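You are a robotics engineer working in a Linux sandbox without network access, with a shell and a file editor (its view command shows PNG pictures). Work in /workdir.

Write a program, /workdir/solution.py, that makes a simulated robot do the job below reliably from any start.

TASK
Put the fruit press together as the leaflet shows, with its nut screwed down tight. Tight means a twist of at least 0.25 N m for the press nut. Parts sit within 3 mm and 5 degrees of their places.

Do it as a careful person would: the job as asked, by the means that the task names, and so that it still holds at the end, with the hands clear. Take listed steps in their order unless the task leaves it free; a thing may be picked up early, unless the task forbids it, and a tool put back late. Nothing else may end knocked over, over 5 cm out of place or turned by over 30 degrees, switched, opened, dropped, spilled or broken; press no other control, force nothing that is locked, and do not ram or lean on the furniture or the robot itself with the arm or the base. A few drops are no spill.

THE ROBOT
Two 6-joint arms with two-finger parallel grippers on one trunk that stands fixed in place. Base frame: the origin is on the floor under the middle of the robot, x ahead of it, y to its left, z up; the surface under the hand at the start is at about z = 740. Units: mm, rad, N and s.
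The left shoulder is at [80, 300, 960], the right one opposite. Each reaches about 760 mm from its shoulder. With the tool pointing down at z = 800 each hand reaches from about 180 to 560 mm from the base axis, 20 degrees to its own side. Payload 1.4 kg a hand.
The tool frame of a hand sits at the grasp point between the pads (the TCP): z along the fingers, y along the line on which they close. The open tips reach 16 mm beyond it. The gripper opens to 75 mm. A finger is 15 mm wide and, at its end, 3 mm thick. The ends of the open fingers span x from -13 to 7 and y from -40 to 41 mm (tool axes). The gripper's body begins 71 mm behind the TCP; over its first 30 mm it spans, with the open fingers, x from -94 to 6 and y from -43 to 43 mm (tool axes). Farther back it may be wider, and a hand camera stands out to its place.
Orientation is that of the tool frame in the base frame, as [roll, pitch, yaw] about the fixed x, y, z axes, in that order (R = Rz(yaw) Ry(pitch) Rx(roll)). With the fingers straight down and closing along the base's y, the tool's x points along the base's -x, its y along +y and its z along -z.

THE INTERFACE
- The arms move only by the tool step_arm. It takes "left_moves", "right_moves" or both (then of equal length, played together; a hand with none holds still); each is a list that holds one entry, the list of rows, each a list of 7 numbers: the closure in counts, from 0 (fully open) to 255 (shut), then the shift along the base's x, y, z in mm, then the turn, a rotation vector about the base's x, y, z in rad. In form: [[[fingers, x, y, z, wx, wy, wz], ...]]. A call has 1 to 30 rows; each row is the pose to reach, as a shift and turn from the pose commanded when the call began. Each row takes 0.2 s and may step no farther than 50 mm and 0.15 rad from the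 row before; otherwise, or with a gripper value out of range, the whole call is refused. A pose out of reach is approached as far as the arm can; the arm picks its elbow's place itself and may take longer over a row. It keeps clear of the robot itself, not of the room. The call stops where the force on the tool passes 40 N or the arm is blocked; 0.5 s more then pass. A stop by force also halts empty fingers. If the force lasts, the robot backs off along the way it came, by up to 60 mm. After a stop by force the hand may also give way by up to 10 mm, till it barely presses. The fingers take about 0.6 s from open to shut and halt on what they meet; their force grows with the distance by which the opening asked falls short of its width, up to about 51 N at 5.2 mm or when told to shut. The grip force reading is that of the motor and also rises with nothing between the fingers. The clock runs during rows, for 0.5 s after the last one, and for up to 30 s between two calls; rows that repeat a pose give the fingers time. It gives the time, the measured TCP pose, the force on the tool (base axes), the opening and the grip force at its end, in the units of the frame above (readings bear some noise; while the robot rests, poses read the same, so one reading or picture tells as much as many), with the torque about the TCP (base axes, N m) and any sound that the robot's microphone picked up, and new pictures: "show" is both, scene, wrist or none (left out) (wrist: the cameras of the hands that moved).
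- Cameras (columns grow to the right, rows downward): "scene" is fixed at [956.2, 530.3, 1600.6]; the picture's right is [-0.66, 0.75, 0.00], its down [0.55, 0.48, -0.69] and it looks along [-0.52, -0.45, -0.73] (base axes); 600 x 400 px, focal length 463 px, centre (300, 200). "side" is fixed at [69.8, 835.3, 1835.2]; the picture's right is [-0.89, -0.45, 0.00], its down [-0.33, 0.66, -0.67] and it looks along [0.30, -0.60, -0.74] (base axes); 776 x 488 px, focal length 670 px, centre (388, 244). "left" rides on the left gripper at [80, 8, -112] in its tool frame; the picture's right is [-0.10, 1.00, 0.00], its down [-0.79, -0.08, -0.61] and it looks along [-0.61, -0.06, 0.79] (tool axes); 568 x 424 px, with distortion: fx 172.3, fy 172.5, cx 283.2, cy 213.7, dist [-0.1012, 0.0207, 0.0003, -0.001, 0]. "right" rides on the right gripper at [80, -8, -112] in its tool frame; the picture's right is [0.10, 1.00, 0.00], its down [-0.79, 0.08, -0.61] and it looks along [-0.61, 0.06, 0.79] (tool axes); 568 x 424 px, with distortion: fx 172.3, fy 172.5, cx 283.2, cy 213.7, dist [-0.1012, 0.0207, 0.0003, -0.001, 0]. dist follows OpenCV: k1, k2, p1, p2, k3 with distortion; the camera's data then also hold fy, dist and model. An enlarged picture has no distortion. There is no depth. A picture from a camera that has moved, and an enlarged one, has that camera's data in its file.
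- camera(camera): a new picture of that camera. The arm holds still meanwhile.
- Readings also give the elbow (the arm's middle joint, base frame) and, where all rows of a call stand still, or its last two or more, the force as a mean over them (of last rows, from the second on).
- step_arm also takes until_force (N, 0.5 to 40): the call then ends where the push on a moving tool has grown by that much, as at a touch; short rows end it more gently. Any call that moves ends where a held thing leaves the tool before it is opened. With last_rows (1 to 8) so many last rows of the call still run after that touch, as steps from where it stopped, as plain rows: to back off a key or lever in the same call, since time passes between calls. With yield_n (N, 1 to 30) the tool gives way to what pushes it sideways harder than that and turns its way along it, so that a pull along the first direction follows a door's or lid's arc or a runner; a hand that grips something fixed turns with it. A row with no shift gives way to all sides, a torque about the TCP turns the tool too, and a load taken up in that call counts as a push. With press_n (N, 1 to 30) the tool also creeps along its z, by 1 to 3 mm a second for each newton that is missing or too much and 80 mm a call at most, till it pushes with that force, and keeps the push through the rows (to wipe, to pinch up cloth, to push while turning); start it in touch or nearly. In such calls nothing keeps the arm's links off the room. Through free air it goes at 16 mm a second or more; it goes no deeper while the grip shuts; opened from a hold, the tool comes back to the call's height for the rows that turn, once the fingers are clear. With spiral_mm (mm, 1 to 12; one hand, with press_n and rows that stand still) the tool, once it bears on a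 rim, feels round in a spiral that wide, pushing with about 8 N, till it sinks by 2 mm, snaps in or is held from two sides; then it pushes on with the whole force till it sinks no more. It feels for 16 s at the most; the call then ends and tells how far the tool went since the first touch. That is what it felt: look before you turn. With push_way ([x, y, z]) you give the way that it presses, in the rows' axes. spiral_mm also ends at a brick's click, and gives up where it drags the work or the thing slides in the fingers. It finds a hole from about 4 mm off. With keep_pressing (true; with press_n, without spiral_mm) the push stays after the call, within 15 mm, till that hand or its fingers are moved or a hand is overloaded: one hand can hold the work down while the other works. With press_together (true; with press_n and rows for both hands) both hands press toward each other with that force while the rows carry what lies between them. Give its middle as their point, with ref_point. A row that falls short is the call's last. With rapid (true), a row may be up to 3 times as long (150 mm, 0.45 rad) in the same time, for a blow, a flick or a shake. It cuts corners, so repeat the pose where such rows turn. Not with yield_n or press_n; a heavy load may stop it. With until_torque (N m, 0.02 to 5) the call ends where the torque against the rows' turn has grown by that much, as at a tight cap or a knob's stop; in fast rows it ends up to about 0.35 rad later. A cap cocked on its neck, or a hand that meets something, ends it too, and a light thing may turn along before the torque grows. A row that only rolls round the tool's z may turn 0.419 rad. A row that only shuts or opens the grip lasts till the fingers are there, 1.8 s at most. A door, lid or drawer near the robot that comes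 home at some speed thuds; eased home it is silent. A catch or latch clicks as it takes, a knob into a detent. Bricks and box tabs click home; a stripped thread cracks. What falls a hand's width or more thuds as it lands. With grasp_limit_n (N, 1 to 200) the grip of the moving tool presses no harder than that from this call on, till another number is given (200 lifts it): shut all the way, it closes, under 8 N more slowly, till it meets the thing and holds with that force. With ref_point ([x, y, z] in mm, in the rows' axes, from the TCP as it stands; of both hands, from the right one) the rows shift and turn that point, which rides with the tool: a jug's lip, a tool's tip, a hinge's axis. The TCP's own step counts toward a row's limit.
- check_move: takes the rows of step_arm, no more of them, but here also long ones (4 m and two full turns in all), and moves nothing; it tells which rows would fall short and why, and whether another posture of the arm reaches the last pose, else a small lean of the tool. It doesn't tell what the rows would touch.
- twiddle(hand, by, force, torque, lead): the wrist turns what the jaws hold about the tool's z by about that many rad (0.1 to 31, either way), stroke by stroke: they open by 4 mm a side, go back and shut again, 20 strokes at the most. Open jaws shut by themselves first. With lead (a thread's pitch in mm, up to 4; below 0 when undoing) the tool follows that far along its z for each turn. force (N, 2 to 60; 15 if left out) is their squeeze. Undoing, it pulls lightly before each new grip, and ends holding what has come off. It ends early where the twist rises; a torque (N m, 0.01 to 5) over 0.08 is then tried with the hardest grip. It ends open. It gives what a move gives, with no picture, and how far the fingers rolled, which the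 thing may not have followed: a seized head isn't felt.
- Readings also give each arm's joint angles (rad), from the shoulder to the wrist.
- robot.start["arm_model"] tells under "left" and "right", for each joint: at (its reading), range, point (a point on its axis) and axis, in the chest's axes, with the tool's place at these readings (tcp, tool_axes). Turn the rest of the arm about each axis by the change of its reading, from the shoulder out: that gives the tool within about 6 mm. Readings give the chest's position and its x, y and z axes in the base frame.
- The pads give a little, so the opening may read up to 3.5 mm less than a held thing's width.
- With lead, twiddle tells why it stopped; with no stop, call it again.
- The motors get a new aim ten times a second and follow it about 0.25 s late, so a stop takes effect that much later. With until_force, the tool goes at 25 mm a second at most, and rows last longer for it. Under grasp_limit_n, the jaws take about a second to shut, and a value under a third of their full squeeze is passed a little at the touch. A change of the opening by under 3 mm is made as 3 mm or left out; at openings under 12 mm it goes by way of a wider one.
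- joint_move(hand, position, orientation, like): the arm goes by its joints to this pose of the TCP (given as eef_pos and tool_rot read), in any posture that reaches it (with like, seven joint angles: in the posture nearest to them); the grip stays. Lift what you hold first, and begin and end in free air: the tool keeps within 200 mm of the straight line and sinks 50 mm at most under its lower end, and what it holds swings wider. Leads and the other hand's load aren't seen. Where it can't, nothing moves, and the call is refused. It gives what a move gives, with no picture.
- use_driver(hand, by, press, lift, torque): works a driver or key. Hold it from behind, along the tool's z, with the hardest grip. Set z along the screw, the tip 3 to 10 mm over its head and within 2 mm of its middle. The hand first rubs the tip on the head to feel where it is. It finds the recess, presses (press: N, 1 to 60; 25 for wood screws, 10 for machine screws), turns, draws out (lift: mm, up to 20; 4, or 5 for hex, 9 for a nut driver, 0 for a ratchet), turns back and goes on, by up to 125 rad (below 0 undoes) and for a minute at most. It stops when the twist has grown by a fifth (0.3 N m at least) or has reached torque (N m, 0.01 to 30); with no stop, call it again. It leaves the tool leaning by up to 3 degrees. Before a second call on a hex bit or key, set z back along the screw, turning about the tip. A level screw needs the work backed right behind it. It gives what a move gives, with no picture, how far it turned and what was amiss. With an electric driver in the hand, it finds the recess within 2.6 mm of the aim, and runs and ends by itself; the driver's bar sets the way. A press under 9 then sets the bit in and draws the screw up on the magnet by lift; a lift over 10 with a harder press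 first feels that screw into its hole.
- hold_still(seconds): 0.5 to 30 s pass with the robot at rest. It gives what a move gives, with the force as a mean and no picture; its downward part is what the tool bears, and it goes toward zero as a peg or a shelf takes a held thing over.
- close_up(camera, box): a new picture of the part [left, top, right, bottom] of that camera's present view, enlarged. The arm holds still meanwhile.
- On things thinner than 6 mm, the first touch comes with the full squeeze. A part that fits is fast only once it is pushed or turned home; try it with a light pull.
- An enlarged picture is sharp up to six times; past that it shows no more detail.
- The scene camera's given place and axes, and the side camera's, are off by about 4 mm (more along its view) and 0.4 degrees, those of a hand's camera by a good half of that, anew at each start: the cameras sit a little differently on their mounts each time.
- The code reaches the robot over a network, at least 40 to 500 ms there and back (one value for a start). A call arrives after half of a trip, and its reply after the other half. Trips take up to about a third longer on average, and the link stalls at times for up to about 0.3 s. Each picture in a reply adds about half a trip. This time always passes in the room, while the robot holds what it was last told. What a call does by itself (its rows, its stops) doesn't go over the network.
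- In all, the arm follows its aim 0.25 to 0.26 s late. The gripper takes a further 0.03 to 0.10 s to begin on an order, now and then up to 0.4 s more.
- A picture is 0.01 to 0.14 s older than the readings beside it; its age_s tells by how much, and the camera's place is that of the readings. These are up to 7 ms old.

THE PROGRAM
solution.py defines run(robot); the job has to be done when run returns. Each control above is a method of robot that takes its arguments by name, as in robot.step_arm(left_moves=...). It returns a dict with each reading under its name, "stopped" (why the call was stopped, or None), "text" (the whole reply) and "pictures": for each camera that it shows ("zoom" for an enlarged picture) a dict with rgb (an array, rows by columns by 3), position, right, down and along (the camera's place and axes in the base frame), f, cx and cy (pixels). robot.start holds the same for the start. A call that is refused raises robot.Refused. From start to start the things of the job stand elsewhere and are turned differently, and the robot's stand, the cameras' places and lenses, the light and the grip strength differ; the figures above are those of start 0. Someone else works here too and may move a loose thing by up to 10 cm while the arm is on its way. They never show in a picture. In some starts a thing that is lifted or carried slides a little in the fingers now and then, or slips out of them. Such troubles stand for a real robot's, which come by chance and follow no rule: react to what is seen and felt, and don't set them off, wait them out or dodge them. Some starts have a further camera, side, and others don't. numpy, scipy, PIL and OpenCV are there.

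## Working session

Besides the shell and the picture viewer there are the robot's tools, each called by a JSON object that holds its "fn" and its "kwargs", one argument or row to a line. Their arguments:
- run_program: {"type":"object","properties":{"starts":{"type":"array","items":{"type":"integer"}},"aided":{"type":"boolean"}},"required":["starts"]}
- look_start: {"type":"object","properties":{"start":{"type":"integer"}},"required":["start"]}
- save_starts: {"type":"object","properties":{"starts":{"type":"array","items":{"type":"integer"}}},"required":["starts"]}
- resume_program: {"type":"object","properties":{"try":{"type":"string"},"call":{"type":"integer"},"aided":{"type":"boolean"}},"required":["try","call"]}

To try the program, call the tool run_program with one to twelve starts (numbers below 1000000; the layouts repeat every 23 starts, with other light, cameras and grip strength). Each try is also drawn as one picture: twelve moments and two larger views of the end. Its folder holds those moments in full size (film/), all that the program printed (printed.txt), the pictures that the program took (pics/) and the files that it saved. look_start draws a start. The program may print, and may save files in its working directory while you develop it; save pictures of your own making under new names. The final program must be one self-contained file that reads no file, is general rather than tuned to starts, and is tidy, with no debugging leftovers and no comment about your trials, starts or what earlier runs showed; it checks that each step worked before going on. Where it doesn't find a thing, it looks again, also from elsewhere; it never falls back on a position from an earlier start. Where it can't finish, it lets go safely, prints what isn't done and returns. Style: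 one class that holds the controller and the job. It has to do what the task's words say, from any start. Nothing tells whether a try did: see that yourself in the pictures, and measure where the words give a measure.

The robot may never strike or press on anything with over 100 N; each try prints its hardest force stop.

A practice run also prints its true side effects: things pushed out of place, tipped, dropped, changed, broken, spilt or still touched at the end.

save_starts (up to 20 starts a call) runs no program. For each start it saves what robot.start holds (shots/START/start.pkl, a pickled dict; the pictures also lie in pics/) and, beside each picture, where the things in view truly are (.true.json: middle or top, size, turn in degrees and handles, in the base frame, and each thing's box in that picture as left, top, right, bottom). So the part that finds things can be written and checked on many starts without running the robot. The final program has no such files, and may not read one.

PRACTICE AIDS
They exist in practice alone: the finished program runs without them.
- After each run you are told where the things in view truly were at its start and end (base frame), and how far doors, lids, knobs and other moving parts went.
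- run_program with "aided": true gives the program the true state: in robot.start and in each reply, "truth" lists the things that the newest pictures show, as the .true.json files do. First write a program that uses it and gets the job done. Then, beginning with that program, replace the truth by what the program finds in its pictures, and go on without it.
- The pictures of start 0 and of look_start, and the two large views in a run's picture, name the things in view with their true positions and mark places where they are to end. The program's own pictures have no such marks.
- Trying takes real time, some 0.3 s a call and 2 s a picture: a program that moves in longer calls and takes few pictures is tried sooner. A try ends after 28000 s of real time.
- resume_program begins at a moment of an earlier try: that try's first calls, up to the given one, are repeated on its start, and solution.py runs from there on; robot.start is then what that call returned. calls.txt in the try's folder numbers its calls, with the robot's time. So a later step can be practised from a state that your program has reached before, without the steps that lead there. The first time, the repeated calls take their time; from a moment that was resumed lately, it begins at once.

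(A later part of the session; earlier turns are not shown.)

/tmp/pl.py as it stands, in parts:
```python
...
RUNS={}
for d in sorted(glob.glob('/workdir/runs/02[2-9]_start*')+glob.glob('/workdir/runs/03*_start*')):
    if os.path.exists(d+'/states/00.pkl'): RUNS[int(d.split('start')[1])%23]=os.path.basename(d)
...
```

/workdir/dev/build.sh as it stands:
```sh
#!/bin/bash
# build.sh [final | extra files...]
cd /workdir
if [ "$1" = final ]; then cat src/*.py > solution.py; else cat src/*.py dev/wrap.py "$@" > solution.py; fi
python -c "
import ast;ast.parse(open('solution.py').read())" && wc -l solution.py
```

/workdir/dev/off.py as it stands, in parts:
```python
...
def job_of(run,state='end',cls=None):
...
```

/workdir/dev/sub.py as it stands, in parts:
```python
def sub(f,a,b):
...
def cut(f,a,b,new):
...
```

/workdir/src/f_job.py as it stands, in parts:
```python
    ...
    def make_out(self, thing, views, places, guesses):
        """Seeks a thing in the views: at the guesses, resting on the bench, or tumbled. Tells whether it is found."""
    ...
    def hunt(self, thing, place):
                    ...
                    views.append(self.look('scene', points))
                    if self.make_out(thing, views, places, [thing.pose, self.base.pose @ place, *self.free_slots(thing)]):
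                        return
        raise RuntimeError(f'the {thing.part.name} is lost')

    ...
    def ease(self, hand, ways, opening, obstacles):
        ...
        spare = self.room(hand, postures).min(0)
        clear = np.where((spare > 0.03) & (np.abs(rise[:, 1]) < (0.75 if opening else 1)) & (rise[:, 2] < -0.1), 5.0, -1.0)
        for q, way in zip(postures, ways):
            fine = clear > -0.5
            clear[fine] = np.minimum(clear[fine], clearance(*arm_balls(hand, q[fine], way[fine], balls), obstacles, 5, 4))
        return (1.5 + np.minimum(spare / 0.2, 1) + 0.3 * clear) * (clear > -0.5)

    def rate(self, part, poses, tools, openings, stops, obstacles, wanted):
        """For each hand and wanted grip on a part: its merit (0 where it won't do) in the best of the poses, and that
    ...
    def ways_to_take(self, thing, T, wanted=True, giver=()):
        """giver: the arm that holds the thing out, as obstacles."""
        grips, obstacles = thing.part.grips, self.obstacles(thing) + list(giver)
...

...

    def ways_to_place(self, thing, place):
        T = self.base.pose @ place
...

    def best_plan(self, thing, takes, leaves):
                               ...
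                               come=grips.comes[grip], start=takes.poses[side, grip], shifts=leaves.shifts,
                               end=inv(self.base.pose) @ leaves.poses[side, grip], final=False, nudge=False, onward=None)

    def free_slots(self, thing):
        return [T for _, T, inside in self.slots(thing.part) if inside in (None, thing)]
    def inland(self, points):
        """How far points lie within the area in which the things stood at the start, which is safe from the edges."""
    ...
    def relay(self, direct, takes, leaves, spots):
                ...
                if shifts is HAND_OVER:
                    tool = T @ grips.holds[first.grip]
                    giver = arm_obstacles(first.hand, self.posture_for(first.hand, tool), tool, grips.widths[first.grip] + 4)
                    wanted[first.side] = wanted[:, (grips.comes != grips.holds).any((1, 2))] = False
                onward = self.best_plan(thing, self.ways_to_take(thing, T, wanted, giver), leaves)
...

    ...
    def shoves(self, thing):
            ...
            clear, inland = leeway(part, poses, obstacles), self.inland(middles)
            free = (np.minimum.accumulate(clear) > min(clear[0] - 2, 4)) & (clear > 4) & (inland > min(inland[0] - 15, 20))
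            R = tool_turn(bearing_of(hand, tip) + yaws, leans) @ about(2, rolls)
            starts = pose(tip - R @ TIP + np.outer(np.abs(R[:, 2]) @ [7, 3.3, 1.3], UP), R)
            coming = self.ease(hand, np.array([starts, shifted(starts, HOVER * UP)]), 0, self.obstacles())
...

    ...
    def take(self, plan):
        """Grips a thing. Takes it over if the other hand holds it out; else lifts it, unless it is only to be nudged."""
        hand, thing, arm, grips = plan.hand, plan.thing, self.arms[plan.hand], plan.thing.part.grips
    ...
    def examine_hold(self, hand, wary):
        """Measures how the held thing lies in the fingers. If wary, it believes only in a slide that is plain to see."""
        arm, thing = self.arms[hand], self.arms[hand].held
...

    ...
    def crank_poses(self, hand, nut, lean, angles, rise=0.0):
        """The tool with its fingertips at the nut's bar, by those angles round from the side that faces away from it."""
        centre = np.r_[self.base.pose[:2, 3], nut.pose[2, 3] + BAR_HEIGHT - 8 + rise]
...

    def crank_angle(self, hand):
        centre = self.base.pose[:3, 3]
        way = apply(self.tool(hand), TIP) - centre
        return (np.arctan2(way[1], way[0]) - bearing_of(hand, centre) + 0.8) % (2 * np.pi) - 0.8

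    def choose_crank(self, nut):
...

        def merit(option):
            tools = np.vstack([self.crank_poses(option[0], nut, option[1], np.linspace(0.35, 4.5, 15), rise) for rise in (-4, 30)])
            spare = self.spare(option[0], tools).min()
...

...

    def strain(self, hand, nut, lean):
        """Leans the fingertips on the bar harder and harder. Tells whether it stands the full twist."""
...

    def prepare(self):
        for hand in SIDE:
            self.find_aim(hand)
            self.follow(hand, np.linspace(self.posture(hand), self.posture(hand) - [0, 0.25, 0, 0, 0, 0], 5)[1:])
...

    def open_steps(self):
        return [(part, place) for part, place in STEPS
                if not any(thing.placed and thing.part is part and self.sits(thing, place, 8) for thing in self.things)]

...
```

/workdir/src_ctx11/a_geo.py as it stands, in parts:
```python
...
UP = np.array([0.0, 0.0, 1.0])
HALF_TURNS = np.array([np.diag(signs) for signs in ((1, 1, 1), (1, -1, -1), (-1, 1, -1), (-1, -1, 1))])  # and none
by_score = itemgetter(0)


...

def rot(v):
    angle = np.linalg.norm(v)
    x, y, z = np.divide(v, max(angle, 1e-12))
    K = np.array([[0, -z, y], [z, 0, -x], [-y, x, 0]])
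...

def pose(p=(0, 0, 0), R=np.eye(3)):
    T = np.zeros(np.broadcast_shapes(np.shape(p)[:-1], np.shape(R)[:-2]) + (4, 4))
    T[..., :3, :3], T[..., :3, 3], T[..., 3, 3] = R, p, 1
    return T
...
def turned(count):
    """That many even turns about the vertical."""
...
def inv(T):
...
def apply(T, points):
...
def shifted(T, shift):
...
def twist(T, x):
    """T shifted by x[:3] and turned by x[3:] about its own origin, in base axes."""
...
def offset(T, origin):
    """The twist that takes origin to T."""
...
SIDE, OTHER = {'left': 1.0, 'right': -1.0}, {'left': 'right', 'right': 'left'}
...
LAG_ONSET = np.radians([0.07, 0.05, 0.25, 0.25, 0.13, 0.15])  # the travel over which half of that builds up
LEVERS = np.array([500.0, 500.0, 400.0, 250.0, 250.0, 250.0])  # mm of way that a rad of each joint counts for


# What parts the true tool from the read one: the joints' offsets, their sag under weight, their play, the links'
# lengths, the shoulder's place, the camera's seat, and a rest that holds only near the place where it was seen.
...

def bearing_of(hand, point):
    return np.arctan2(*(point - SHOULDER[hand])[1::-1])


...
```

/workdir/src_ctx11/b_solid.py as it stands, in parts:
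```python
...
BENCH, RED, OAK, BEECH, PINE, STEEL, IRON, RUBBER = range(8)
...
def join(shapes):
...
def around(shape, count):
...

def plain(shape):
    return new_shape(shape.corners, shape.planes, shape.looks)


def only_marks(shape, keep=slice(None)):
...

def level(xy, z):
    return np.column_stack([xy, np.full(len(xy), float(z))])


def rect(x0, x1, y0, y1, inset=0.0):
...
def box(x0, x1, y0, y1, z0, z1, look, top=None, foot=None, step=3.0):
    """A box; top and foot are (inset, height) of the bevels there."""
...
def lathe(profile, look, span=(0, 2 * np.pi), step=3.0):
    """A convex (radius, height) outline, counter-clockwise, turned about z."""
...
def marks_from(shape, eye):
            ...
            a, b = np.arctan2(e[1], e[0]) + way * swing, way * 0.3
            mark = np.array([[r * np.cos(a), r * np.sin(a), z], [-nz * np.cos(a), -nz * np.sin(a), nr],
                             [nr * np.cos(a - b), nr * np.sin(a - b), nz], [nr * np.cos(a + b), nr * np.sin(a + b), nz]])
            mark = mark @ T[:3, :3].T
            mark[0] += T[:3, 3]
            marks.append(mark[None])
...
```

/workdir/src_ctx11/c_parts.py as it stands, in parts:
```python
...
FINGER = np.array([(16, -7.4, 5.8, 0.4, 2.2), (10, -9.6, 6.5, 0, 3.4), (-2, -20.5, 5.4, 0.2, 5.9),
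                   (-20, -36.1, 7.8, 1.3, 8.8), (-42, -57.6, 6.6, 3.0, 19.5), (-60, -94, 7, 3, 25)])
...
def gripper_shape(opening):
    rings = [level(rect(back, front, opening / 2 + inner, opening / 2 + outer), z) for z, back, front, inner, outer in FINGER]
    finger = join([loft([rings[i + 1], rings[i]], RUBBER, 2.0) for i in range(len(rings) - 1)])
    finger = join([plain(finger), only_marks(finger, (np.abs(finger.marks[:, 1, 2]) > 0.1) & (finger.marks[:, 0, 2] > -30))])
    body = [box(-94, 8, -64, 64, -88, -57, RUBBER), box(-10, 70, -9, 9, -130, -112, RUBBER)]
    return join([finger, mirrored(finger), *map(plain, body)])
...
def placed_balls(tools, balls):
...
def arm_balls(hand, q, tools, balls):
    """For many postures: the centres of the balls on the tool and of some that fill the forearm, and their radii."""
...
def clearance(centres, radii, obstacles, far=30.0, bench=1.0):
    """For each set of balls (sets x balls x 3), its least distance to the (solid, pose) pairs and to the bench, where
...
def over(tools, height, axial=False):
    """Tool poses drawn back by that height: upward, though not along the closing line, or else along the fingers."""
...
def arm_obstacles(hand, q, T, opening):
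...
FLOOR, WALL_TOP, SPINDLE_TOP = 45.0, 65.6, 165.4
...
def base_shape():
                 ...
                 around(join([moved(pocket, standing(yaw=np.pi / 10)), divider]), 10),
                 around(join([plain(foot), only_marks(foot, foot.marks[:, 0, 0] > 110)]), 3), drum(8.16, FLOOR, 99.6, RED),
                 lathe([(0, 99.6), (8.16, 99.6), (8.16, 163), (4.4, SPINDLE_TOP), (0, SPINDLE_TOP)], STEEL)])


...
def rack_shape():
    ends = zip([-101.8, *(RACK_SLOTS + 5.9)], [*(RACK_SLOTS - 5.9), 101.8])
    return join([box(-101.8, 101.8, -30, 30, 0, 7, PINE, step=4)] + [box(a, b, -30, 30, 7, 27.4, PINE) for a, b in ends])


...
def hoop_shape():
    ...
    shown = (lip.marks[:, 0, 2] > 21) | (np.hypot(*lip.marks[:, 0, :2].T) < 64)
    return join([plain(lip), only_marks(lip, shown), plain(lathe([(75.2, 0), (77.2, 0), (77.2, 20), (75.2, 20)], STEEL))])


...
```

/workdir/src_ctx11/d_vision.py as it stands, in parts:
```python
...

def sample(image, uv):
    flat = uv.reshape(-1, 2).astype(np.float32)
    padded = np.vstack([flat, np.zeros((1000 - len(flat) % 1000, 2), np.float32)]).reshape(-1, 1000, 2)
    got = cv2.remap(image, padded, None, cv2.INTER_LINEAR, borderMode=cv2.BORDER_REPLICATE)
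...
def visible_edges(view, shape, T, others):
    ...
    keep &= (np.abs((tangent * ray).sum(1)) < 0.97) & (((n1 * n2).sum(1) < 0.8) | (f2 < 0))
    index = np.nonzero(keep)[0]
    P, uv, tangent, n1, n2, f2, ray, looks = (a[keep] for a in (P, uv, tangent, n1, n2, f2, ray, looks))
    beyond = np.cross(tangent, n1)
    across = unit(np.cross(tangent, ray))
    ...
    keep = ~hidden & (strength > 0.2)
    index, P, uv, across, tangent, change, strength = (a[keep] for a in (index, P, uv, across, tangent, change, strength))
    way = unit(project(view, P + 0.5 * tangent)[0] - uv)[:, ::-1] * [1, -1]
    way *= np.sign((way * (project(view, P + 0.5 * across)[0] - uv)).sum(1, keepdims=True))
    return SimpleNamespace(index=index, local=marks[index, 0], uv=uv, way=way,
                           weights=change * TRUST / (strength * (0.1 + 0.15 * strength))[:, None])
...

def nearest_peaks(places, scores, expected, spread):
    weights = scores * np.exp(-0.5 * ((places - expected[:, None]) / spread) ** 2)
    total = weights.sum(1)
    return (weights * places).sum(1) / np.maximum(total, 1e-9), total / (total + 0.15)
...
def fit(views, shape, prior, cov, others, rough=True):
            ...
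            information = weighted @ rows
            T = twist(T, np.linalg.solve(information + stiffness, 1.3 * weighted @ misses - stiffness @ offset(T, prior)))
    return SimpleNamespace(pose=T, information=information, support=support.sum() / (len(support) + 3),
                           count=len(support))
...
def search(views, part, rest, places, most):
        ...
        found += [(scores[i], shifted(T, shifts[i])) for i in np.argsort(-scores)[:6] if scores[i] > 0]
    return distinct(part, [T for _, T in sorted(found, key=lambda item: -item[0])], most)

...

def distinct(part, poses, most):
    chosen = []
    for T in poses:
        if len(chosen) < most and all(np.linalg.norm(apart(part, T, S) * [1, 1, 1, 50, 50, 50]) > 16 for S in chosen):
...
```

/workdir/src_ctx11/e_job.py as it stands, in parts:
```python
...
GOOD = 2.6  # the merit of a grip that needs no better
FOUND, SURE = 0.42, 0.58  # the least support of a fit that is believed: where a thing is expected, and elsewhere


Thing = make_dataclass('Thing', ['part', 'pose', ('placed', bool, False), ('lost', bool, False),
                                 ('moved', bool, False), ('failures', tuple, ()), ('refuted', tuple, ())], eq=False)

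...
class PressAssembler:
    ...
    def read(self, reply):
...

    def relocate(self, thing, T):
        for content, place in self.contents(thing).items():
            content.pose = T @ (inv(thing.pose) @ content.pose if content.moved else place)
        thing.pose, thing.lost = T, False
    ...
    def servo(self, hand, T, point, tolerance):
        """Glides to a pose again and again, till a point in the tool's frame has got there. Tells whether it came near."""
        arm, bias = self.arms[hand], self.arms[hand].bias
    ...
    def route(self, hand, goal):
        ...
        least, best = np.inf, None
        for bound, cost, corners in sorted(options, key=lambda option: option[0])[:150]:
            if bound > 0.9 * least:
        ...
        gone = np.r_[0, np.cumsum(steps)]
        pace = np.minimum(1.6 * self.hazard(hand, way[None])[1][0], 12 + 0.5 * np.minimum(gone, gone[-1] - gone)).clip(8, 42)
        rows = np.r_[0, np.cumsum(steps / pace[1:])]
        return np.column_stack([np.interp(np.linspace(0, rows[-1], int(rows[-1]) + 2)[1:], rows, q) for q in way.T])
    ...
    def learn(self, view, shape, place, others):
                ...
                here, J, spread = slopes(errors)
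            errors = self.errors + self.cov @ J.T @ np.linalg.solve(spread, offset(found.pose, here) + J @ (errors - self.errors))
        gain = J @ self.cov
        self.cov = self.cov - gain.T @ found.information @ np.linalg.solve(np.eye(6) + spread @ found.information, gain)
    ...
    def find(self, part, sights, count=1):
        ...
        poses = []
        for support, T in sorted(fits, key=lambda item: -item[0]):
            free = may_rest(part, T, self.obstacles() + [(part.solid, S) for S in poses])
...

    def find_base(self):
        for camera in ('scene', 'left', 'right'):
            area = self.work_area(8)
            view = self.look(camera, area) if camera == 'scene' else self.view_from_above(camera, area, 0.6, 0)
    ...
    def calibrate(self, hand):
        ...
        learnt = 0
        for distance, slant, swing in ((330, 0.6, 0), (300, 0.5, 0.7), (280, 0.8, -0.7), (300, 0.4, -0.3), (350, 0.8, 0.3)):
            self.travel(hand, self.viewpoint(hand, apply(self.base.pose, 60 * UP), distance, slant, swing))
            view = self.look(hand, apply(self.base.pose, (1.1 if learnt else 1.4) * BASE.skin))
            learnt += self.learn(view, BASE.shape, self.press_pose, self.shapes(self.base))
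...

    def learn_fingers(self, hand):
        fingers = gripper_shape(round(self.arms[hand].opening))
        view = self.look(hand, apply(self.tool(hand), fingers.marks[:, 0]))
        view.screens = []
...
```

```bash
cd /workdir; python - <<'E'
exec(open('dev/sub.py').read())
A,B,C,D,E,F=['src/'+n for n in ('a_geo.py','b_solid.py','c_parts.py','d_vision.py','e_job.py','f_job.py')]
sub(A,"""HALF_TURNS = np.array([np.diag(signs) for signs in ((1, 1, 1), (1, -1, -1), (-1, 1, -1), (-1, -1, 1))])  # and none
by_score = itemgetter(0)
""","""HALF_TURNS = np.array([np.diag(signs) for signs in ((1, 1, 1), (1, -1, -1), (-1, 1, -1), (-1, -1, 1))])  # none, x, y, z
by_score = itemgetter(0)
""")
sub(A,"""def rot(v):
""",'''def rot(v):
    """The turn that a rotation vector gives."""
''')
sub(A,"""def pose(p=(0, 0, 0), R=np.eye(3)):
""",'''def pose(p=(0, 0, 0), R=np.eye(3)):
    """The pose with that place and turn; either may be an array of many."""
''')
sub(A,"""def bearing_of(hand, point):
""",'''def bearing_of(hand, point):
    """The direction of a point from a shoulder, about the vertical."""
''')
sub(A,"""that a rad of each joint counts for


# What""","""that a rad of each joint counts for

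# What""")
sub(B,"""            mark = np.array([[r * np.cos(a), r * np.sin(a), z], [-nz * np.cos(a), -nz * np.sin(a), nr],
                             [nr * np.cos(a - b), nr * np.sin(a - b), nz], [nr * np.cos(a + b), nr * np.sin(a + b), nz]])
            mark = mark @ T[:3, :3].T
""","""            rows = (r, a, z), (-nz, a, nr), (nr, a - b, nz), (nr, a + b, nz)
            mark = np.array([(out * np.cos(yaw), out * np.sin(yaw), up) for out, yaw, up in rows]) @ T[:3, :3].T
""")
sub(B,"""def plain(shape):
""",'''def plain(shape):
    """A shape's solids without its marks: it hides what lies behind, but its edges are not looked for."""
''')
sub(B,"""def level(xy, z):
""",'''def level(xy, z):
    """The rows with z as a further column."""
''')
sub(C,"""    rings = [level(rect(back, front, opening / 2 + inner, opening / 2 + outer), z) for z, back, front, inner, outer in FINGER]
""","""    half = opening / 2
    rings = [level(rect(back, front, half + inner, half + outer), z) for z, back, front, inner, outer in FINGER]
""")
sub(C,"""    finger = join([plain(finger), only_marks(finger, (np.abs(finger.marks[:, 1, 2]) > 0.1) & (finger.marks[:, 0, 2] > -30))])
""","""    lengthwise = (np.abs(finger.marks[:, 1, 2]) > 0.1) & (finger.marks[:, 0, 2] > -30)
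    finger = join([plain(finger), only_marks(finger, lengthwise)])
""")
sub(C,"""                 around(join([plain(foot), only_marks(foot, foot.marks[:, 0, 0] > 110)]), 3), drum(8.16, FLOOR, 99.6, RED),
""","""                 around(join([plain(foot), only_marks(foot, foot.marks[:, 0, 0] > 110)]), 3),
                 drum(8.16, FLOOR, 99.6, RED),
""")
sub(C,"""    return join([box(-101.8, 101.8, -30, 30, 0, 7, PINE, step=4)] + [box(a, b, -30, 30, 7, 27.4, PINE) for a, b in ends])
""","""    teeth = [box(a, b, -30, 30, 7, 27.4, PINE) for a, b in ends]
    return join([box(-101.8, 101.8, -30, 30, 0, 7, PINE, step=4), *teeth])
""")
sub(C,"""    return join([plain(lip), only_marks(lip, shown), plain(lathe([(75.2, 0), (77.2, 0), (77.2, 20), (75.2, 20)], STEEL))])
""","""    band = lathe([(75.2, 0), (77.2, 0), (77.2, 20), (75.2, 20)], STEEL)
    return join([plain(lip), only_marks(lip, shown), plain(band)])
""")
sub(D,"""    index, P, uv, across, tangent, change, strength = (a[keep] for a in (index, P, uv, across, tangent, change, strength))
""","""    P, uv, across, tangent, change, strength = (a[keep] for a in (P, uv, across, tangent, change, strength))
""")
sub(D,"""    index = np.nonzero(keep)[0]
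    P, uv, tangent, n1, n2, f2, ray, looks = (a[keep] for a in (P, uv, tangent, n1, n2, f2, ray, looks))
""","""    marks, P, uv, tangent, n1, n2, f2, ray, looks = (a[keep] for a in (marks, P, uv, tangent, n1, n2, f2, ray, looks))
""")
sub(D,"""SimpleNamespace(index=index, local=marks[index, 0], uv=uv""","""SimpleNamespace(local=marks[keep, 0], uv=uv""")
sub(D,"""            T = twist(T, np.linalg.solve(information + stiffness, 1.3 * weighted @ misses - stiffness @ offset(T, prior)))
""","""            pull = 1.3 * weighted @ misses - stiffness @ offset(T, prior)
            T = twist(T, np.linalg.solve(information + stiffness, pull))
""")
sub(D,"sorted(found, key=lambda item: -item[0])","sorted(found, key=by_score, reverse=True)")
sub(D,"""def sample(image, uv):
""",'''def sample(image, uv):
    """The image's values at any array of places."""
''')
sub(D,"""def nearest_peaks(places, scores, expected, spread):
""",'''def nearest_peaks(places, scores, expected, spread):
    """For each edge, where its peaks near the expected place lie, and how much they count (0 to 1)."""
''')
sub(D,"""def distinct(part, poses, most):
""",'''def distinct(part, poses, most):
    """The first few of the poses that differ plainly from each other."""
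''')
sub(E,"sorted(options, key=lambda option: option[0])","sorted(options, key=by_score)")
sub(E,"sorted(fits, key=lambda item: -item[0])","sorted(fits, key=by_score, reverse=True)")
sub(E,"Glides to a pose again and again, till a point in the tool's frame has got there. Tells whether it came near.","Glides to a pose over and over, till a point in the tool's frame is there. Tells whether it came near.")
sub(E,"""        pace = np.minimum(1.6 * self.hazard(hand, way[None])[1][0], 12 + 0.5 * np.minimum(gone, gone[-1] - gone)).clip(8, 42)
""","""        clear = self.hazard(hand, way[None])[1][0]
        pace = np.minimum(1.6 * clear, 12 + 0.5 * np.minimum(gone, gone[-1] - gone)).clip(8, 42)
""")
sub(E,"""            errors = self.errors + self.cov @ J.T @ np.linalg.solve(spread, offset(found.pose, here) + J @ (errors - self.errors))
""","""            surprise = offset(found.pose, here) + J @ (errors - self.errors)
            errors = self.errors + self.cov @ J.T @ np.linalg.solve(spread, surprise)
""")
sub(E,"""        for distance, slant, swing in ((330, 0.6, 0), (300, 0.5, 0.7), (280, 0.8, -0.7), (300, 0.4, -0.3), (350, 0.8, 0.3)):
            self.travel(hand, self.viewpoint(hand, apply(self.base.pose, 60 * UP), distance, slant, swing))
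""","""        for wish in (330, 0.6, 0), (300, 0.5, 0.7), (280, 0.8, -0.7), (300, 0.4, -0.3), (350, 0.8, 0.3):
            self.travel(hand, self.viewpoint(hand, apply(self.base.pose, 60 * UP), *wish))
""")
sub(E,"""        \"\"\"Learns an arm's errors from views of the base from several sides, and of its own fingers.\"\"\"""","""        \"\"\"Learns an arm's errors from views of the base from several sides.\"\"\"""")
sub(E,"""    def learn_fingers(self, hand):
""",'''    def learn_fingers(self, hand):
        """Learns how a hand's camera sits from its view of the fingers."""
''')
sub(E,"""    def find_base(self):
""",'''    def find_base(self):
        """Finds the base with the scene camera, or else with a hand's."""
''')
sub(E,"""    def relocate(self, thing, T):
""",'''    def relocate(self, thing, T):
        """Notes a thing's new pose. What it holds goes along."""
''')
sub(E,"""the least support of a fit that is believed: where a thing is expected, and elsewhere


Thing = ""","""the least support of a fit that is believed: where a thing is expected, and elsewhere

# A thing is lost while its pose isn't known, and moved once a hand has been at it. Its failures are the plans that
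# didn't get it home, and refuted are the poses at which a closer look didn't find it.
Thing = """)
sub(F,"""                    if self.make_out(thing, views, places, [thing.pose, self.base.pose @ place, *self.free_slots(thing)]):
""","""                    guesses = [thing.pose, self.base.pose @ place, *self.free_slots(thing)]
                    if self.make_out(thing, views, places, guesses):
""")
sub(F,"""        clear = np.where((spare > 0.03) & (np.abs(rise[:, 1]) < (0.75 if opening else 1)) & (rise[:, 2] < -0.1), 5.0, -1.0)
        for q, way in zip(postures, ways):
            fine = clear > -0.5
            clear[fine] = np.minimum(clear[fine], clearance(*arm_balls(hand, q[fine], way[fine], balls), obstacles, 5, 4))
""","""        downward = (np.abs(rise[:, 1]) < (0.75 if opening else 1)) & (rise[:, 2] < -0.1)
        clear = np.where((spare > 0.03) & downward, 5.0, -1.0)
        for q, way in zip(postures, ways):
            fine = clear > -0.5
            gap = clearance(*arm_balls(hand, q[fine], way[fine], balls), obstacles, 5, 4)
            clear[fine] = np.minimum(clear[fine], gap)
""")
cut(F,"""        \"\"\"giver: the arm that""","    def ways_to_place","""        \"\"\"Rates the grips by which to take a thing from a pose. giver: the arm that holds it out, as obstacles.\"\"\"
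        grips, obstacles = thing.part.grips, self.obstacles(thing) + list(giver)
        if thing.failures and self.in_press(thing) and T is thing.pose:
            obstacles[0] = BASE.shape, self.base.pose

        def stops(tools, grip):
            return [over(tools, height, grips.axial[grip] | bool(giver)) for height in (0, 20, HOVER)]

        return self.rate(thing.part, T @ thing.part.likes, grips.comes, grips.spans, stops, obstacles, wanted)

    def ways_to_leave(self, thing, poses, shifts, wanted=True):
        \"\"\"Rates the grips by which to leave a thing in any of the poses. shifts: the stops on its way there.\"\"\"
        part = thing.part
        ways = self.rate(part, np.vstack([T @ turned(part.fits) for T in poses]), part.grips.holds,
                         np.minimum(part.grips.widths + GAP_TO_LEAVE, 75),
                         lambda tools, _: [tools, *shifted(tools, shifts[:, None])], self.obstacles(thing), wanted)
        ways.shifts = shifts
        return ways

""")
sub(F,"""                               end=inv(self.base.pose) @ leaves.poses[side, grip], final=False, nudge=False, onward=None)
""","""                               end=inv(self.base.pose) @ leaves.poses[side, grip],
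                               final=False, nudge=False, onward=None)
""")
sub(F,"""                    tool = T @ grips.holds[first.grip]
                    giver = arm_obstacles(first.hand, self.posture_for(first.hand, tool), tool, grips.widths[first.grip] + 4)
""","""                    tool, opening = T @ grips.holds[first.grip], grips.widths[first.grip] + 4
                    giver = arm_obstacles(first.hand, self.posture_for(first.hand, tool), tool, opening)
""")
sub(F,"""            free = (np.minimum.accumulate(clear) > min(clear[0] - 2, 4)) & (clear > 4) & (inland > min(inland[0] - 15, 20))
""","""            free = (np.minimum.accumulate(clear) > min(clear[0] - 2, 4)) & (clear > 4)
            free &= inland > min(inland[0] - 15, 20)
""")
sub(F,"Grips a thing. Takes it over if the other hand holds it out; else lifts it, unless it is only to be nudged.","Grips a thing. Takes it over if the other hand holds it out; else lifts it, unless it is to be nudged.")
sub(F,"Measures how the held thing lies in the fingers. If wary, it believes only in a slide that is plain to see.","Measures how the held thing lies in the fingers. If wary, it believes only a slide that is plain to see.")
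sub(F,"The tool with its fingertips at the nut's bar, by those angles round from the side that faces away from it.","The tool with its fingertips at the nut's bar, by those angles round from the side away from the hand.")
cut(F,"        def merit(option):\n            tools = np.vstack([self.crank_poses","    def strain","""        def merit(hand, lean):
            angles = np.linspace(0.35, 4.5, 15)
            tools = np.vstack([self.crank_poses(hand, nut, lean, angles, rise) for rise in (-4, 30)])
            clear = clearance(placed_balls(tools, balls), balls[:, 3], obstacles).min()
            return min(self.spare(hand, tools).min() / 0.2, 1) + min(clear / 5, 1) - 0.5 * lean

        return max(product(SIDE, np.arange(0.6, 1.25, 0.05)), key=lambda option: merit(*option))

""")
sub(F,"""    def crank_angle(self, hand):
""",'''    def crank_angle(self, hand):
        """How far round the spindle the fingertips truly are."""
''')
sub(F,"""    def prepare(self):
""",'''    def prepare(self):
        """Finds the press, calibrates both arms by it, and finds the parts."""
''')
sub(F,"""    def open_steps(self):
""",'''    def open_steps(self):
        """The steps of the leaflet that are still to be done."""
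''')
E
grep -n "\.index\b" src/*.py dev/wrap.py; awk 'length>120 {print FILENAME":"FNR": "length": "$0}' src/*.py; tail -c 50 src/*.py | cat -A | grep -v '^\$$' | head -30
cat > dev/lint.py <<'E'
import ast,re,collections
s=open('/workdir/solution.py').read(); t=ast.parse(s)
names=collections.Counter(re.findall(r'[A-Za-z_]\w*',s))
for n in ast.walk(t):
    if isinstance(n,(ast.FunctionDef,ast.ClassDef)) and names[n.name]<2: print('unused def',n.name)
    if isinstance(n,ast.Name) and isinstance(n.ctx,ast.Store) and names[n.id]<2: print('unused name',n.id)
    if isinstance(n,ast.alias) and names[n.asname or n.name]<2: print('unused import',n.name)
    if isinstance(n,ast.FunctionDef):
        loads={m.id for m in ast.walk(n) if isinstance(m,ast.Name) and isinstance(m.ctx,ast.Load)}
        stores={m.id for m in ast.walk(n) if isinstance(m,ast.Name) and isinstance(m.ctx,ast.Store)}|{a.arg for a in n.args.args}
        for x in stores-loads-{'_','self'}: print('unused local',n.name,x)
E
dev/build.sh final; python dev/lint.py
```

```text
dev/wrap.py:128:    pickle.dump(('make_out', self.things.index(thing), [(v.number, v.camera) for v in views], places, guesses, _state(self), [t.lost for t in self.things]), _D.rec); _D.rec.flush()
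dev/wrap.py:144:                held={h: ([t is a.held for t in job.things].index(True), a.hold, a.width) for h, a in job.arms.items() if a.held})
==> src/a_geo.py <==$
h((aim - q)[[0, 4, 5]] / 0.003)$
    return angles$
==> src/b_solid.py <==$
eturn np.concatenate(marks), np.array(looks, int)$
==> src/c_parts.py <==$
BLOCK_TOP)), (NUT, standing(z=SPINDLE_TOP - 5))])$
==> src/d_vision.py <==$
):$
            chosen.append(T)$
    return chosen$
==> src/e_job.py <==$
 errors: self.tool(hand, errors), self.shapes())$
==> src/f_job.py <==$
 run(robot):$
    PressAssembler(robot).assemble()$
2060 solution.py
unused def __init__
```

```bash
cd /workdir; grep -n -B3 "def survey" solution.py; (timeout 500 python dev/pl.py 0 2 5 8 11 &  timeout 500 python dev/mo.py 030_start78 BLOCK 0; wait)
```

```text
1427-        view.screens = []
1428-        self.learn(view, fingers, lambda errors: self.tool(hand, errors), self.shapes())
1429-
1430:    def survey(self):
 0 l3.7 l2.6 r2.7 r3.9 r3.7 l3.8 r3.9 l3.9 r3.9 r4.1 r4.1 r3.9 l3.6 l4.1 l4.1 l4.0 l4.1 l4.1 13s
 2 X r3.0 r2.6 r3.6 r3.6r3.7 l3.6 r3.3 l3.9 r3.9 r4.1 r3.9 l3.5 l3.7 r3.9 l4.0 l3.9 l3.9 l4.0 9s
 5 X l2.9 l4.0 l3.9 l2.8 l4.1 l4.1 l4.1 l4.1 l4.1 l4.1 l3.9 l3.7 l3.7 l3.2 l4.0 l4.1 l4.1 12s
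 8 r3.7 r2.9 r2.9 r3.9 r3.1 r3.8 r4.0 r3.9 r4.1 r4.1 r4.1 r3.9 r3.9 r3.8 l3.8 l3.8 r4.0 r4.1 11s
11 X l4.0 l2.7 l3.9 l3.0l3.1 l4.1 l4.1 l4.1 l4.1 l4.1 l4.0 l3.9 l2.7 l3.1 l3.2 l4.0 l4.1 l4.1 12s
```

```bash
cd /workdir; cat dev/off.py | head -40; cat dev/mo.py | head -20; ls -d runs/02[2-9]* runs/03* | tr '\n' ' '
```

```text
import os
os.environ['OMP_NUM_THREADS']=os.environ['OPENBLAS_NUM_THREADS']='1'
import pickle, time, sys, json, glob
from PIL import Image
open('/tmp/all.py','w').write(''.join(open(f).read() for f in sorted(glob.glob('/workdir/src/*.py'))))
for _f in ('/tmp/all.py','/workdir/dev/tools.py'): exec(compile(open(_f).read(),_f,'exec'))
cv2.setNumThreads(1)
np.set_printoptions(precision=2,suppress=True,linewidth=190,legacy='1.25')
def records(run):
    with open(f'/workdir/runs/{run}/rec.pkl','rb') as f:
        while True:
            try: yield pickle.load(f)
            except Exception: return
def views_of(run,want=None):
    V={}
    for r in records(run):
        if r[0]=='view' and (want is None or r[1] in want):
            _,n,name,pic,cam,arms=r; pic['rgb']=cv2.imdecode(pic['rgb'],1); v=new_view(pic); v.name=name; v.camera=cam; v.number=n; v.arms=arms; v.raw=pic['rgb']
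            v.screens.append((TRUNK,pose(BENCH_Z*UP)))
            for h,(o,T) in arms.items():
                v.screens.append((gripper_shape(round(o)),T))
                if h!=name: v.screens.append((arm_shape(h,inverse(h,T)),np.eye(4)))
            V[n]=v
    return V
def job_of(run,state='end',cls=None):
    st=pickle.load(open(f'/workdir/runs/{run}/states/{state}.pkl','rb'))
    class R: start=pickle.load(open('/workdir/shots/0/start.pkl','rb')); Refused=KeyError
    job=(cls or PressAssembler)(R)
    job.errors, job.cov, job.mounts = st['errors'], st['cov'], st['mounts']
    job.things=[Thing(globals()[n],T,p) for n,T,p in st['things']]; job.base=job.things[0]
    job.bench=np.vstack([apply(t.pose,t.part.skin) for t in job.things])
    return job
def P(T): return '[%.1f %.1f %.1f y%.1f t%.1f]' % (*T[:3, 3], np.degrees(yaw_of(T)), np.degrees(tilt_of(T)))
def X(x): return '[%.1f %.1f %.1f | %.1f %.1f %.1f]' % (*x[:3], *np.degrees(x[3:]))
# replay make_out records: python dev/mo.py RUN PARTNAME k0 k1 ...   (k = index among that part's records); draws the result
exec(open('/workdir/dev/au.py').read().split("if __name__")[0])
run,name=sys.argv[1:3]; ks=list(map(int,sys.argv[3:]))
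def draw(view, shape, T, others):
    im = (255 * (view.rgb / 255) ** 0.7).astype(np.uint8); E = visible_edges(view, shape, T, others)
    if len(E.uv):
        for uv, w, g in zip(E.uv, E.way, nearest_peaks(*edge_peaks(view, E, 4), np.zeros(len(E.uv)), 1.2)[1]):
            t = w[::-1] * [1, -1]
            cv2.line(im, tuple(np.rint((uv - t) * 16).astype(int)), tuple(np.rint((uv + t) * 16).astype(int)), (0, 255, 255) if g > .4 else (255, 0, 255), 1, cv2.LINE_AA, 4)
    return im[..., ::-1]
k=-1
for job,thing,vs,places,guesses in cases(run):
    if not thing.part.name.startswith(name): continue
    k+=1
    if k not in ks: continue
    views=load(run,vs); t=time.time()
    r=job.make_out(thing,views,places,list(guesses)[:2]+job.free_slots(thing))
    f=fit(views,thing.part.shape,thing.pose,doubt(1,1,.01,.01),job.shapes(thing),False)
    print(run,k,[n for n,_ in vs],r,P(thing.pose),'sup %.2f n %d'%(f.support,f.count),'%.0fs'%(time.time()-t),flush=True)
    for v in views[:2]: cv2.imwrite('/tmp/mo_%s_%s%d_%d.png'%(run[-2:],name,k,v.number),draw(v,thing.part.shape,thing.pose,job.shapes(thing)))
runs/022_start11 runs/023_start11 runs/023_start2 runs/023_start6 runs/024_start11 runs/025_start11 runs/026_start1 runs/026_start3 runs/026_start4 runs/026_start7 runs/026_start8 runs/026_start9 runs/027_start25 runs/027_start28 runs/027_start33 runs/027_start34 runs/027_start35 runs/027_start36 runs/027_start37 runs/027_start38 runs/028_start34 runs/028_start48 runs/028_start51 runs/028_start56 runs/028_start58 runs/028_start59 runs/028_start60 runs/028_start61 runs/029_start58 runs/030_start69 runs/030_start70 runs/030_start71 runs/030_start73 runs/030_start74 runs/030_start75 runs/030_start76 runs/030_start77 runs/030_start78 runs/030_start80 runs/030_start82 runs/030_start84 runs/031_start78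 runs/032_start77 runs/033_start77 runs/034_start77 runs/035_start75 runs/036_start78 
```

```bash
cd /workdir; sed -i "s#+glob.glob('/workdir/runs/03\*_start\*')##; s#02\[2-9\]_start#02[2-8]_start#" dev/pl.py; (timeout 500 python dev/pl.py 0 2 5 8 11 &  timeout 500 python dev/mo.py 030_start78 block 0; wait)
```

```text
030_start78 0 [57, 58, 59] True [682.2 -149.8 751.4 y66.3 t89.7] sup 0.80 n 386 6s
 2 l3.7 l2.6 r3.8r4.0 r3.8 r3.8 l3.6 r3.3 l3.9 r3.9 r4.1 r3.9 l3.5 l3.7 r3.9 l4.0 l3.9 l3.9 l4.0 9s
 5 l3.6 l3.0 l4.0 l3.9 l2.8 l4.1 l4.1 l4.1 l4.1 l4.1 l4.1 l3.9 l3.7 l3.7 l3.2 l4.0 l4.1 l4.1 12s
 8 r3.7 r2.9 r2.9 r3.9 r3.1 r3.8 r4.0 r4.0 r4.1 r4.1 r4.1 r3.9 r3.2 r3.9 l3.8 l3.8 r4.0 r4.1 12s
11 l2.4 l4.1 l2.7 l3.9 l3.1l3.9 l4.1 l4.1 l4.1 l4.1 l4.1 l4.0 l3.9 l2.7 l3.1 l3.2 l4.0 l4.1 l4.1 12s
```

```bash
cd /workdir; for r in 030_start71 030_start74 030_start80; do grep -n "=== STEP 0" runs/$r/log.txt; grep -m2 "take {" runs/$r/log.txt | cut -c1-170; done; python - <<'E'
exec(open('/workdir/dev/off.py').read())
for r in '030_start71 030_start74 030_start80'.split():
    job=job_of(r,'00'); print(r,[(t.part.name,P(t.pose),t.placed) for t in job.things if t.part in (STRAINER,HOLDER)])
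E
```

```text
97: 148.5   253  === STEP 0 after call 49
286: 408.4   694  === STEP 0 after call 156
 148.5   253   take {strainer left merit 3.71 w3/17 lean 15 pad [ 0.  0. 32.] [453.7 230.3 748.0 y-9.1 t0.0] -> [-115.4 0.0 45.0 y-0.0 t0.0]}
 408.4   694   take {half plate right merit 3.01 w24/38 lean 55 pad [22.  0. 43.] [428.9 -133.2 740.0 y26.7 t0.0] -> [0.0 0.0 45.0 y-0.0 t0.0]}
59:  71.3   189  === STEP 0 after call 31
192: 242.0   436  === STEP 0 after call 99
  71.3   190   take {strainer left merit 3.71 w3/17 lean -15 pad [ 0. -4. 31.] [200.8 423.0 748.0 y40.0 t0.0] -> [-115.4 0.0 45.0 y-0.0 t0.0]}
 242.0   437   take {half plate left merit 2.96 w34/48 lean 60 pad [33.  8. 36.] [618.2 15.7 740.0 y48.3 t0.0] -> [0.0 0.0 45.0 y-0.0 t0.0]}
60:  67.1   171  === STEP 0 after call 31
185: 219.7   403  === STEP 0 after call 95
 219.7   404   take {half plate left merit 4.11 w24/38 lean 5 pad [33.  0. 33.] [433.3 179.9 740.0 y65.5 t0.0] -> [0.0 0.0 45.0 y-0.0 t0.0]}
 252.8   465   take {half plate left merit 3.92 w34/48 lean 30 pad [33.  0. 35.] [525.0 -22.9 740.0 y26.5 t0.0] -> [-145.8 -228.5 0.0 y74.8 t0.0] RELAY}
030_start71 [('holder', '[453.3 229.3 740.7 y-9.7 t0.2]', False), ('strainer', '[813.4 119.3 736.0 y4.9 t1.6]', False)]
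030_start74 [('holder', '[199.7 422.4 742.5 y39.4 t0.3]', False), ('strainer', '[463.0 245.3 751.8 y2.1 t104.2]', False)]
030_start80 [('holder', '[139.8 393.1 740.0 y26.4 t0.0]', False), ('strainer', '[165.8 465.0 748.6 y-150.0 t70.5]', False)]
```

```bash
cd /workdir; python dev/multi.py 2 030_start78:BLOCK:0
```

```text
2270 solution.py
030_start78 call 209 209 395.6 s close_up
```

{"fn": "resume_program", "kwargs": {
  "try": "030_start78",
  "call": 209,
  "aided": true
}}

```text
start 78: the program ran to its end; ended at 700 s after 138 calls; force stops 0; side effects: none; picture: runs/037_start78/film.png
truly, at the start (base frame, mm): oak stave middle [487.0, 277.0, 798.0], turned -90.0 degrees; oak stave middle [487.0, 235.0, 798.0], turned -90.0 degrees; oak stave middle [487.0, 193.0, 798.0], turned -90.0 degrees; oak stave middle [487.0, 151.0, 798.0], turned -90.0 degrees; oak stave middle [486.0, 109.0, 798.0], turned -90.0 degrees; oak stave middle [486.0, -198.0, 798.0], turned -81.0 degrees; oak stave middle [492.0, -239.0, 798.0], turned -81.0 degrees; oak stave middle [499.0, -281.0, 798.0], turned -81.0 degrees; oak stave middle [505.0, -322.0, 798.0], turned -81.0 degrees; oak stave middle [511.0, -364.0, 798.0], turned -81.0 degrees; steel hoop middle [637.0, 316.0, 751.0], turned -67.0 degrees; half plate middle [387.0, -159.0, 761.0], turned -112.0 degrees; press block middle [616.0, -188.0, 773.0], turned -70.0 degrees; half plate middle [399.0, -426.0, 761.0], turned -77.0 degrees; press block middle [605.0, -275.0, 773.0], turned -80.0 degrees; thrust collar middle [401.0, 87.0, 748.0], turned -67.0 degrees
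truly, at the end (base frame, mm): oak stave middle [487.0, 277.0, 798.0], turned -90.0 degrees; oak stave middle [487.0, 235.0, 798.0], turned -90.0 degrees; oak stave middle [487.0, 193.0, 798.0], turned -90.0 degrees; oak stave middle [487.0, 151.0, 798.0], turned -90.0 degrees; oak stave middle [486.0, 109.0, 798.0], turned -90.0 degrees; oak stave middle [486.0, -198.0, 798.0], turned -81.0 degrees; oak stave middle [492.0, -239.0, 798.0], turned -81.0 degrees; oak stave middle [499.0, -281.0, 798.0], turned -81.0 degrees; oak stave middle [505.0, -322.0, 798.0], turned -81.0 degrees; oak stave middle [511.0, -364.0, 798.0], turned -81.0 degrees; steel hoop middle [637.0, 316.0, 751.0], turned -67.0 degrees; half plate middle [550.0, -51.0, 806.0], turned -90.0 degrees; press block middle [708.0, -80.0, 752.0], turned 80.0 degrees; half plate middle [491.0, -50.0, 806.0], turned 90.0 degrees; press block middle [520.0, -26.0, 840.0], turned -90.0 degrees; thrust collar middle [401.0, 87.0, 748.0], turned -67.0 degrees
no hand could bring the block to its place from where it was; trying again
no hand could bring the block to its place from where it was; trying again
no hand could bring the block to its place from where it was; trying again
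no hand could bring the block to its place from where it was; trying again
no hand could bring the block to its place from where it was; trying again
no hand could bring the block to its place from where it was; trying again
no hand could bring the block to its place from where it was; trying again
no hand could bring the block to its place from where it was; trying again
2, in outer
    try: r = inner(self, *a, **kw)
             ~~~~~^^^^^^^^^^^^^^^^
  File "solution.py", line 1673, in choose
    raise RuntimeError(f'no hand could bring the {stuck.part.name} to its place from where it was')
RuntimeError: no hand could bring the block to its place from where it was
```

```bash
cd /workdir; grep -n "take \|put \|leave\|shove\|TROUBLE\|STEP\|make_out\|fit BLOCK" runs/037_start78/log.txt | cut -c1-230 | head -70
```

```text
1:   0.0     0  === STEP 2 after call 209
10: 404.8    16    make_out block (v1 v2 v3) True [682.1 -149.7 751.4 y77.2 t89.8] truth [([682.0, -116.0, 752.0], 7.0, 90), ([605.0, -275.0, 773.0], -80.0, 0)]
11: 404.8    16    fit BLOCK (v1 v2 v3) sup 0.80 n 386 [-0.0 -0.0 -0.0 | 0.0 0.0 0.0] [682.1 -149.7 751.4 y80.0 t89.7] TRUE-EST [-0.02  0.68  0.42] yaw 7.0 tilt 90
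14: 404.8    18   take {block right merit 3.90 w24/38 lean 30 pad [ 0. 34. 52.] [603.0 -275.0 740.0 y101.0 t0.0] -> [0.0 25.5 67.0 y90.0 t0.0]}
17: 418.0    27    fit BLOCK (v4) sup 0.75 n 122 [-1.6 -1.5 -1.2 | -0.1 -0.0 -1.2] [601.3 -276.5 738.8 y99.8 t0.1] TRUE-EST [3.68 1.38 1.16] yaw -80.0 tilt 0
22: 424.1    32   put {block right merit 3.90 w24/38 lean 30 pad [ 0. 34. 52.] [603.0 -275.0 740.0 y101.0 t0.0] -> [0.0 25.5 67.0 y90.0 t0.0]}
28: 428.7    40     fit BLOCK (v5 v6) sup 0.66 n 219 [1.4 0.4 -2.2 | 0.2 0.2 0.4] [519.6 -16.8 838.1 y90.1 t0.6] TRUE-EST [ 0.05 -1.28  0.86] yaw -90.0 tilt 1
29: 428.7    40     fit BLOCK (v5 v6) sup 0.66 n 220 [1.7 0.4 -2.4 | 0.2 -0.0 0.3] [519.9 -16.8 838.0 y90.1 t0.3] TRUE-EST [-0.12 -1.29  1.01] yaw -90.0 tilt 1
30: 428.7    40     fit BLOCK (v5 v6) sup 0.66 n 214 [1.5 0.4 -2.2 | 0.2 0.2 0.3] [519.8 -16.9 838.2 y90.0 t0.6] TRUE-EST [-0.08 -1.23  0.82] yaw -90.0 tilt 1
43: 438.8    51    leave right
48: 441.8    57    fit BLOCK (v7 v8) sup 0.66 n 222 [0.5 -1.1 -0.8 | 0.0 -0.4 -0.2] [520.2 -24.7 806.2 y89.5 t0.4] TRUE-EST [ 0.03 -1.3   0.77] yaw -90.0 tilt 0
49: 441.8    57  === STEP 3 after call 239
52: 441.8    59    shove block[682.0 -149.7 751.4 y77.2 t89.8]
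55: 450.9    67     fit BLOCK (v9) sup 0.73 n 141 [-1.7 1.8 -2.5 | -1.1 -0.1 -0.6] [680.3 -147.9 748.9 y-79.6 t90.8] TRUE-EST [ 1.47 -1.09  3.57] yaw 7.0 tilt 90
60: 457.5    73    TROUBLE no hand could bring the block to its place from where it was
70: 467.4    84    fit BLOCK (v10 v11 v12) sup 0.68 n 351 [-0.5 0.2 0.2 | 0.4 0.2 0.5] [519.7 -24.5 806.4 y89.9 t0.4] TRUE-EST [ 0.45 -1.31  0.62] yaw -90.0 tilt 0
78: 477.5   100    make_out block (v13 v14 v15) True [695.7 -120.1 751.5 y58.5 t89.7] truth [([687.0, -88.0, 752.0], 179.0, 90), ([520.0, -26.0, 840.0], -90.0, 0)]
79: 477.5   100    fit BLOCK (v13 v14 v15) sup 0.81 n 433 [0.1 0.0 -0.0 | 0.0 -0.0 0.1] [695.8 -120.1 751.5 y59.9 t89.7] TRUE-EST [0.17 0.3  0.35] yaw 179.0 tilt 90
81: 477.5   101    shove block[695.7 -120.1 751.5 y58.5 t89.7]
82: 477.5   102    TROUBLE no hand could bring the block to its place from where it was
92: 496.7   119    fit BLOCK (v16 v17 v18) sup 0.68 n 351 [-0.4 0.1 0.2 | 0.3 0.2 0.5] [519.7 -24.5 806.4 y90.0 t0.4] TRUE-EST [ 0.41 -1.33  0.62] yaw -90.0 tilt 0
100: 506.8   135    make_out block (v19 v20 v21) True [695.7 -120.0 751.3 y57.0 t89.7] truth [([687.0, -88.0, 752.0], 179.0, 90), ([520.0, -26.0, 840.0], -90.0, 0)]
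101: 506.8   135    fit BLOCK (v19 v20 v21) sup 0.81 n 431 [0.1 0.0 -0.0 | 0.0 -0.0 0.1] [695.7 -120.0 751.3 y58.2 t89.6] TRUE-EST [0.18 0.21 0.49] yaw 179.0 tilt 90
103: 506.8   137    shove block[695.7 -120.0 751.3 y57.0 t89.7]
104: 506.8   137    TROUBLE no hand could bring the block to its place from where it was
114: 524.9   154    fit BLOCK (v22 v23 v24) sup 0.67 n 351 [-0.5 0.1 0.2 | 0.3 0.1 0.6] [519.6 -24.5 806.4 y90.1 t0.4] TRUE-EST [ 0.53 -1.35  0.57] yaw -90.0 tilt 0
122: 534.8   171    make_out block (v25 v26 v27) True [695.6 -120.0 751.5 y50.7 t89.8] truth [([687.0, -88.0, 752.0], 179.0, 90), ([520.0, -26.0, 840.0], -90.0, 0)]
123: 534.8   171    fit BLOCK (v25 v26 v27) sup 0.81 n 431 [0.1 0.0 -0.0 | 0.0 -0.0 0.1] [695.6 -120.0 751.5 y50.0 t89.7] TRUE-EST [0.27 0.21 0.36] yaw 179.0 tilt 90
125: 534.8   172    shove block[695.6 -120.0 751.5 y50.7 t89.8]
126: 534.8   173    TROUBLE no hand could bring the block to its place from where it was
136: 553.5   189    fit BLOCK (v28 v29 v30) sup 0.68 n 351 [-0.4 0.1 0.2 | 0.3 0.1 0.5] [519.7 -24.4 806.5 y90.0 t0.5] TRUE-EST [ 0.45 -1.4   0.54] yaw -90.0 tilt 0
144: 563.5   205    make_out block (v31 v32 v33) True [695.5 -120.0 751.4 y56.1 t89.7] truth [([687.0, -88.0, 752.0], 179.0, 90), ([520.0, -26.0, 840.0], -90.0, 0)]
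145: 563.5   205    fit BLOCK (v31 v32 v33) sup 0.81 n 431 [0.1 0.0 -0.0 | 0.0 -0.0 0.1] [695.6 -120.0 751.4 y57.5 t89.7] TRUE-EST [0.32 0.19 0.45] yaw 179.0 tilt 90
147: 563.5   207    shove block[695.5 -120.0 751.4 y56.1 t89.7]
148: 563.5   207    TROUBLE no hand could bring the block to its place from where it was
158: 582.7   224    fit BLOCK (v34 v35 v36) sup 0.67 n 350 [-0.5 0.0 0.1 | 0.2 0.2 0.6] [519.6 -24.5 806.4 y90.1 t0.3] TRUE-EST [ 0.56 -1.39  0.64] yaw -90.0 tilt 0
166: 592.9   241    make_out block (v37 v38 v39) True [695.5 -120.0 751.6 y48.7 t89.8] truth [([687.0, -88.0, 752.0], 179.0, 90), ([520.0, -26.0, 840.0], -90.0, 0)]
167: 592.9   241    fit BLOCK (v37 v38 v39) sup 0.81 n 431 [0.1 0.0 0.0 | 0.0 0.0 0.2] [695.5 -120.0 751.6 y53.9 t89.8] TRUE-EST [0.39 0.21 0.27] yaw 179.0 tilt 90
169: 592.9   243    shove block[695.5 -120.0 751.6 y48.7 t89.8]
170: 592.9   243    TROUBLE no hand could bring the block to its place from where it was
180: 612.5   261    fit BLOCK (v40 v41 v42) sup 0.68 n 351 [-0.4 0.1 0.2 | 0.3 0.1 0.5] [519.7 -24.3 806.4 y90.0 t0.5] TRUE-EST [ 0.46 -1.46  0.58] yaw -90.0 tilt 0
188: 622.5   278    make_out block (v43 v44 v45) True [695.6 -119.9 751.5 y52.4 t89.7] truth [([687.0, -88.0, 752.0], 179.0, 90), ([520.0, -26.0, 840.0], -90.0, 0)]
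189: 622.5   278    fit BLOCK (v43 v44 v45) sup 0.81 n 433 [0.1 -0.0 -0.0 | 0.0 -0.0 0.1] [695.6 -119.9 751.5 y55.6 t89.7] TRUE-EST [0.29 0.14 0.32] yaw 179.0 tilt 90
191: 622.5   280    shove block[695.6 -119.9 751.5 y52.4 t89.7]
192: 622.5   281    TROUBLE no hand could bring the block to its place from where it was
202: 641.8   296    fit BLOCK (v46 v47 v48) sup 0.67 n 350 [-0.5 0.1 0.2 | 0.3 0.1 0.6] [519.6 -24.3 806.4 y90.0 t0.4] TRUE-EST [ 0.52 -1.46  0.56] yaw -90.0 tilt 0
210: 651.8   314    make_out block (v49 v50 v51) True [695.6 -119.9 751.6 y50.4 t89.8] truth [([687.0, -88.0, 752.0], 179.0, 90), ([520.0, -26.0, 840.0], -90.0, 0)]
211: 651.8   314    fit BLOCK (v49 v50 v51) sup 0.81 n 431 [0.0 -0.0 0.0 | 0.0 -0.0 0.1] [695.6 -119.9 751.6 y51.8 t89.7] TRUE-EST [0.28 0.13 0.28] yaw 179.0 tilt 90
213: 651.8   315    shove block[695.6 -119.9 751.6 y50.4 t89.8]
214: 651.8   316    TROUBLE no hand could bring the block to its place from where it was
224: 671.1   332    fit BLOCK (v52 v53 v54) sup 0.67 n 350 [-0.5 0.0 0.1 | 0.2 0.2 0.6] [519.6 -24.4 806.3 y90.0 t0.3] TRUE-EST [ 0.54 -1.44  0.68] yaw -90.0 tilt 0
232: 681.2   349    make_out block (v55 v56 v57) True [695.6 -119.9 751.6 y52.9 t89.8] truth [([687.0, -88.0, 752.0], 179.0, 90), ([520.0, -26.0, 840.0], -90.0, 0)]
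233: 681.2   349    fit BLOCK (v55 v56 v57) sup 0.81 n 431 [0.0 0.0 -0.0 | 0.0 -0.0 0.0] [695.7 -119.9 751.6 y51.7 t89.8] TRUE-EST [0.29 0.13 0.25] yaw 179.0 tilt 90
235: 681.2   351    shove block[695.6 -119.9 751.6 y52.9 t89.8]
238: 693.5   360     fit BLOCK (v58) sup 0.72 n 155 [-1.2 3.3 -1.4 | -0.8 -0.4 -0.5] [694.5 -116.6 750.2 y-42.0 t90.7] TRUE-EST [ 1.22 -3.23  2.21] yaw 179.0 tilt 90
243: 700.2   366    TROUBLE no hand could bring the block to its place from where it was
```

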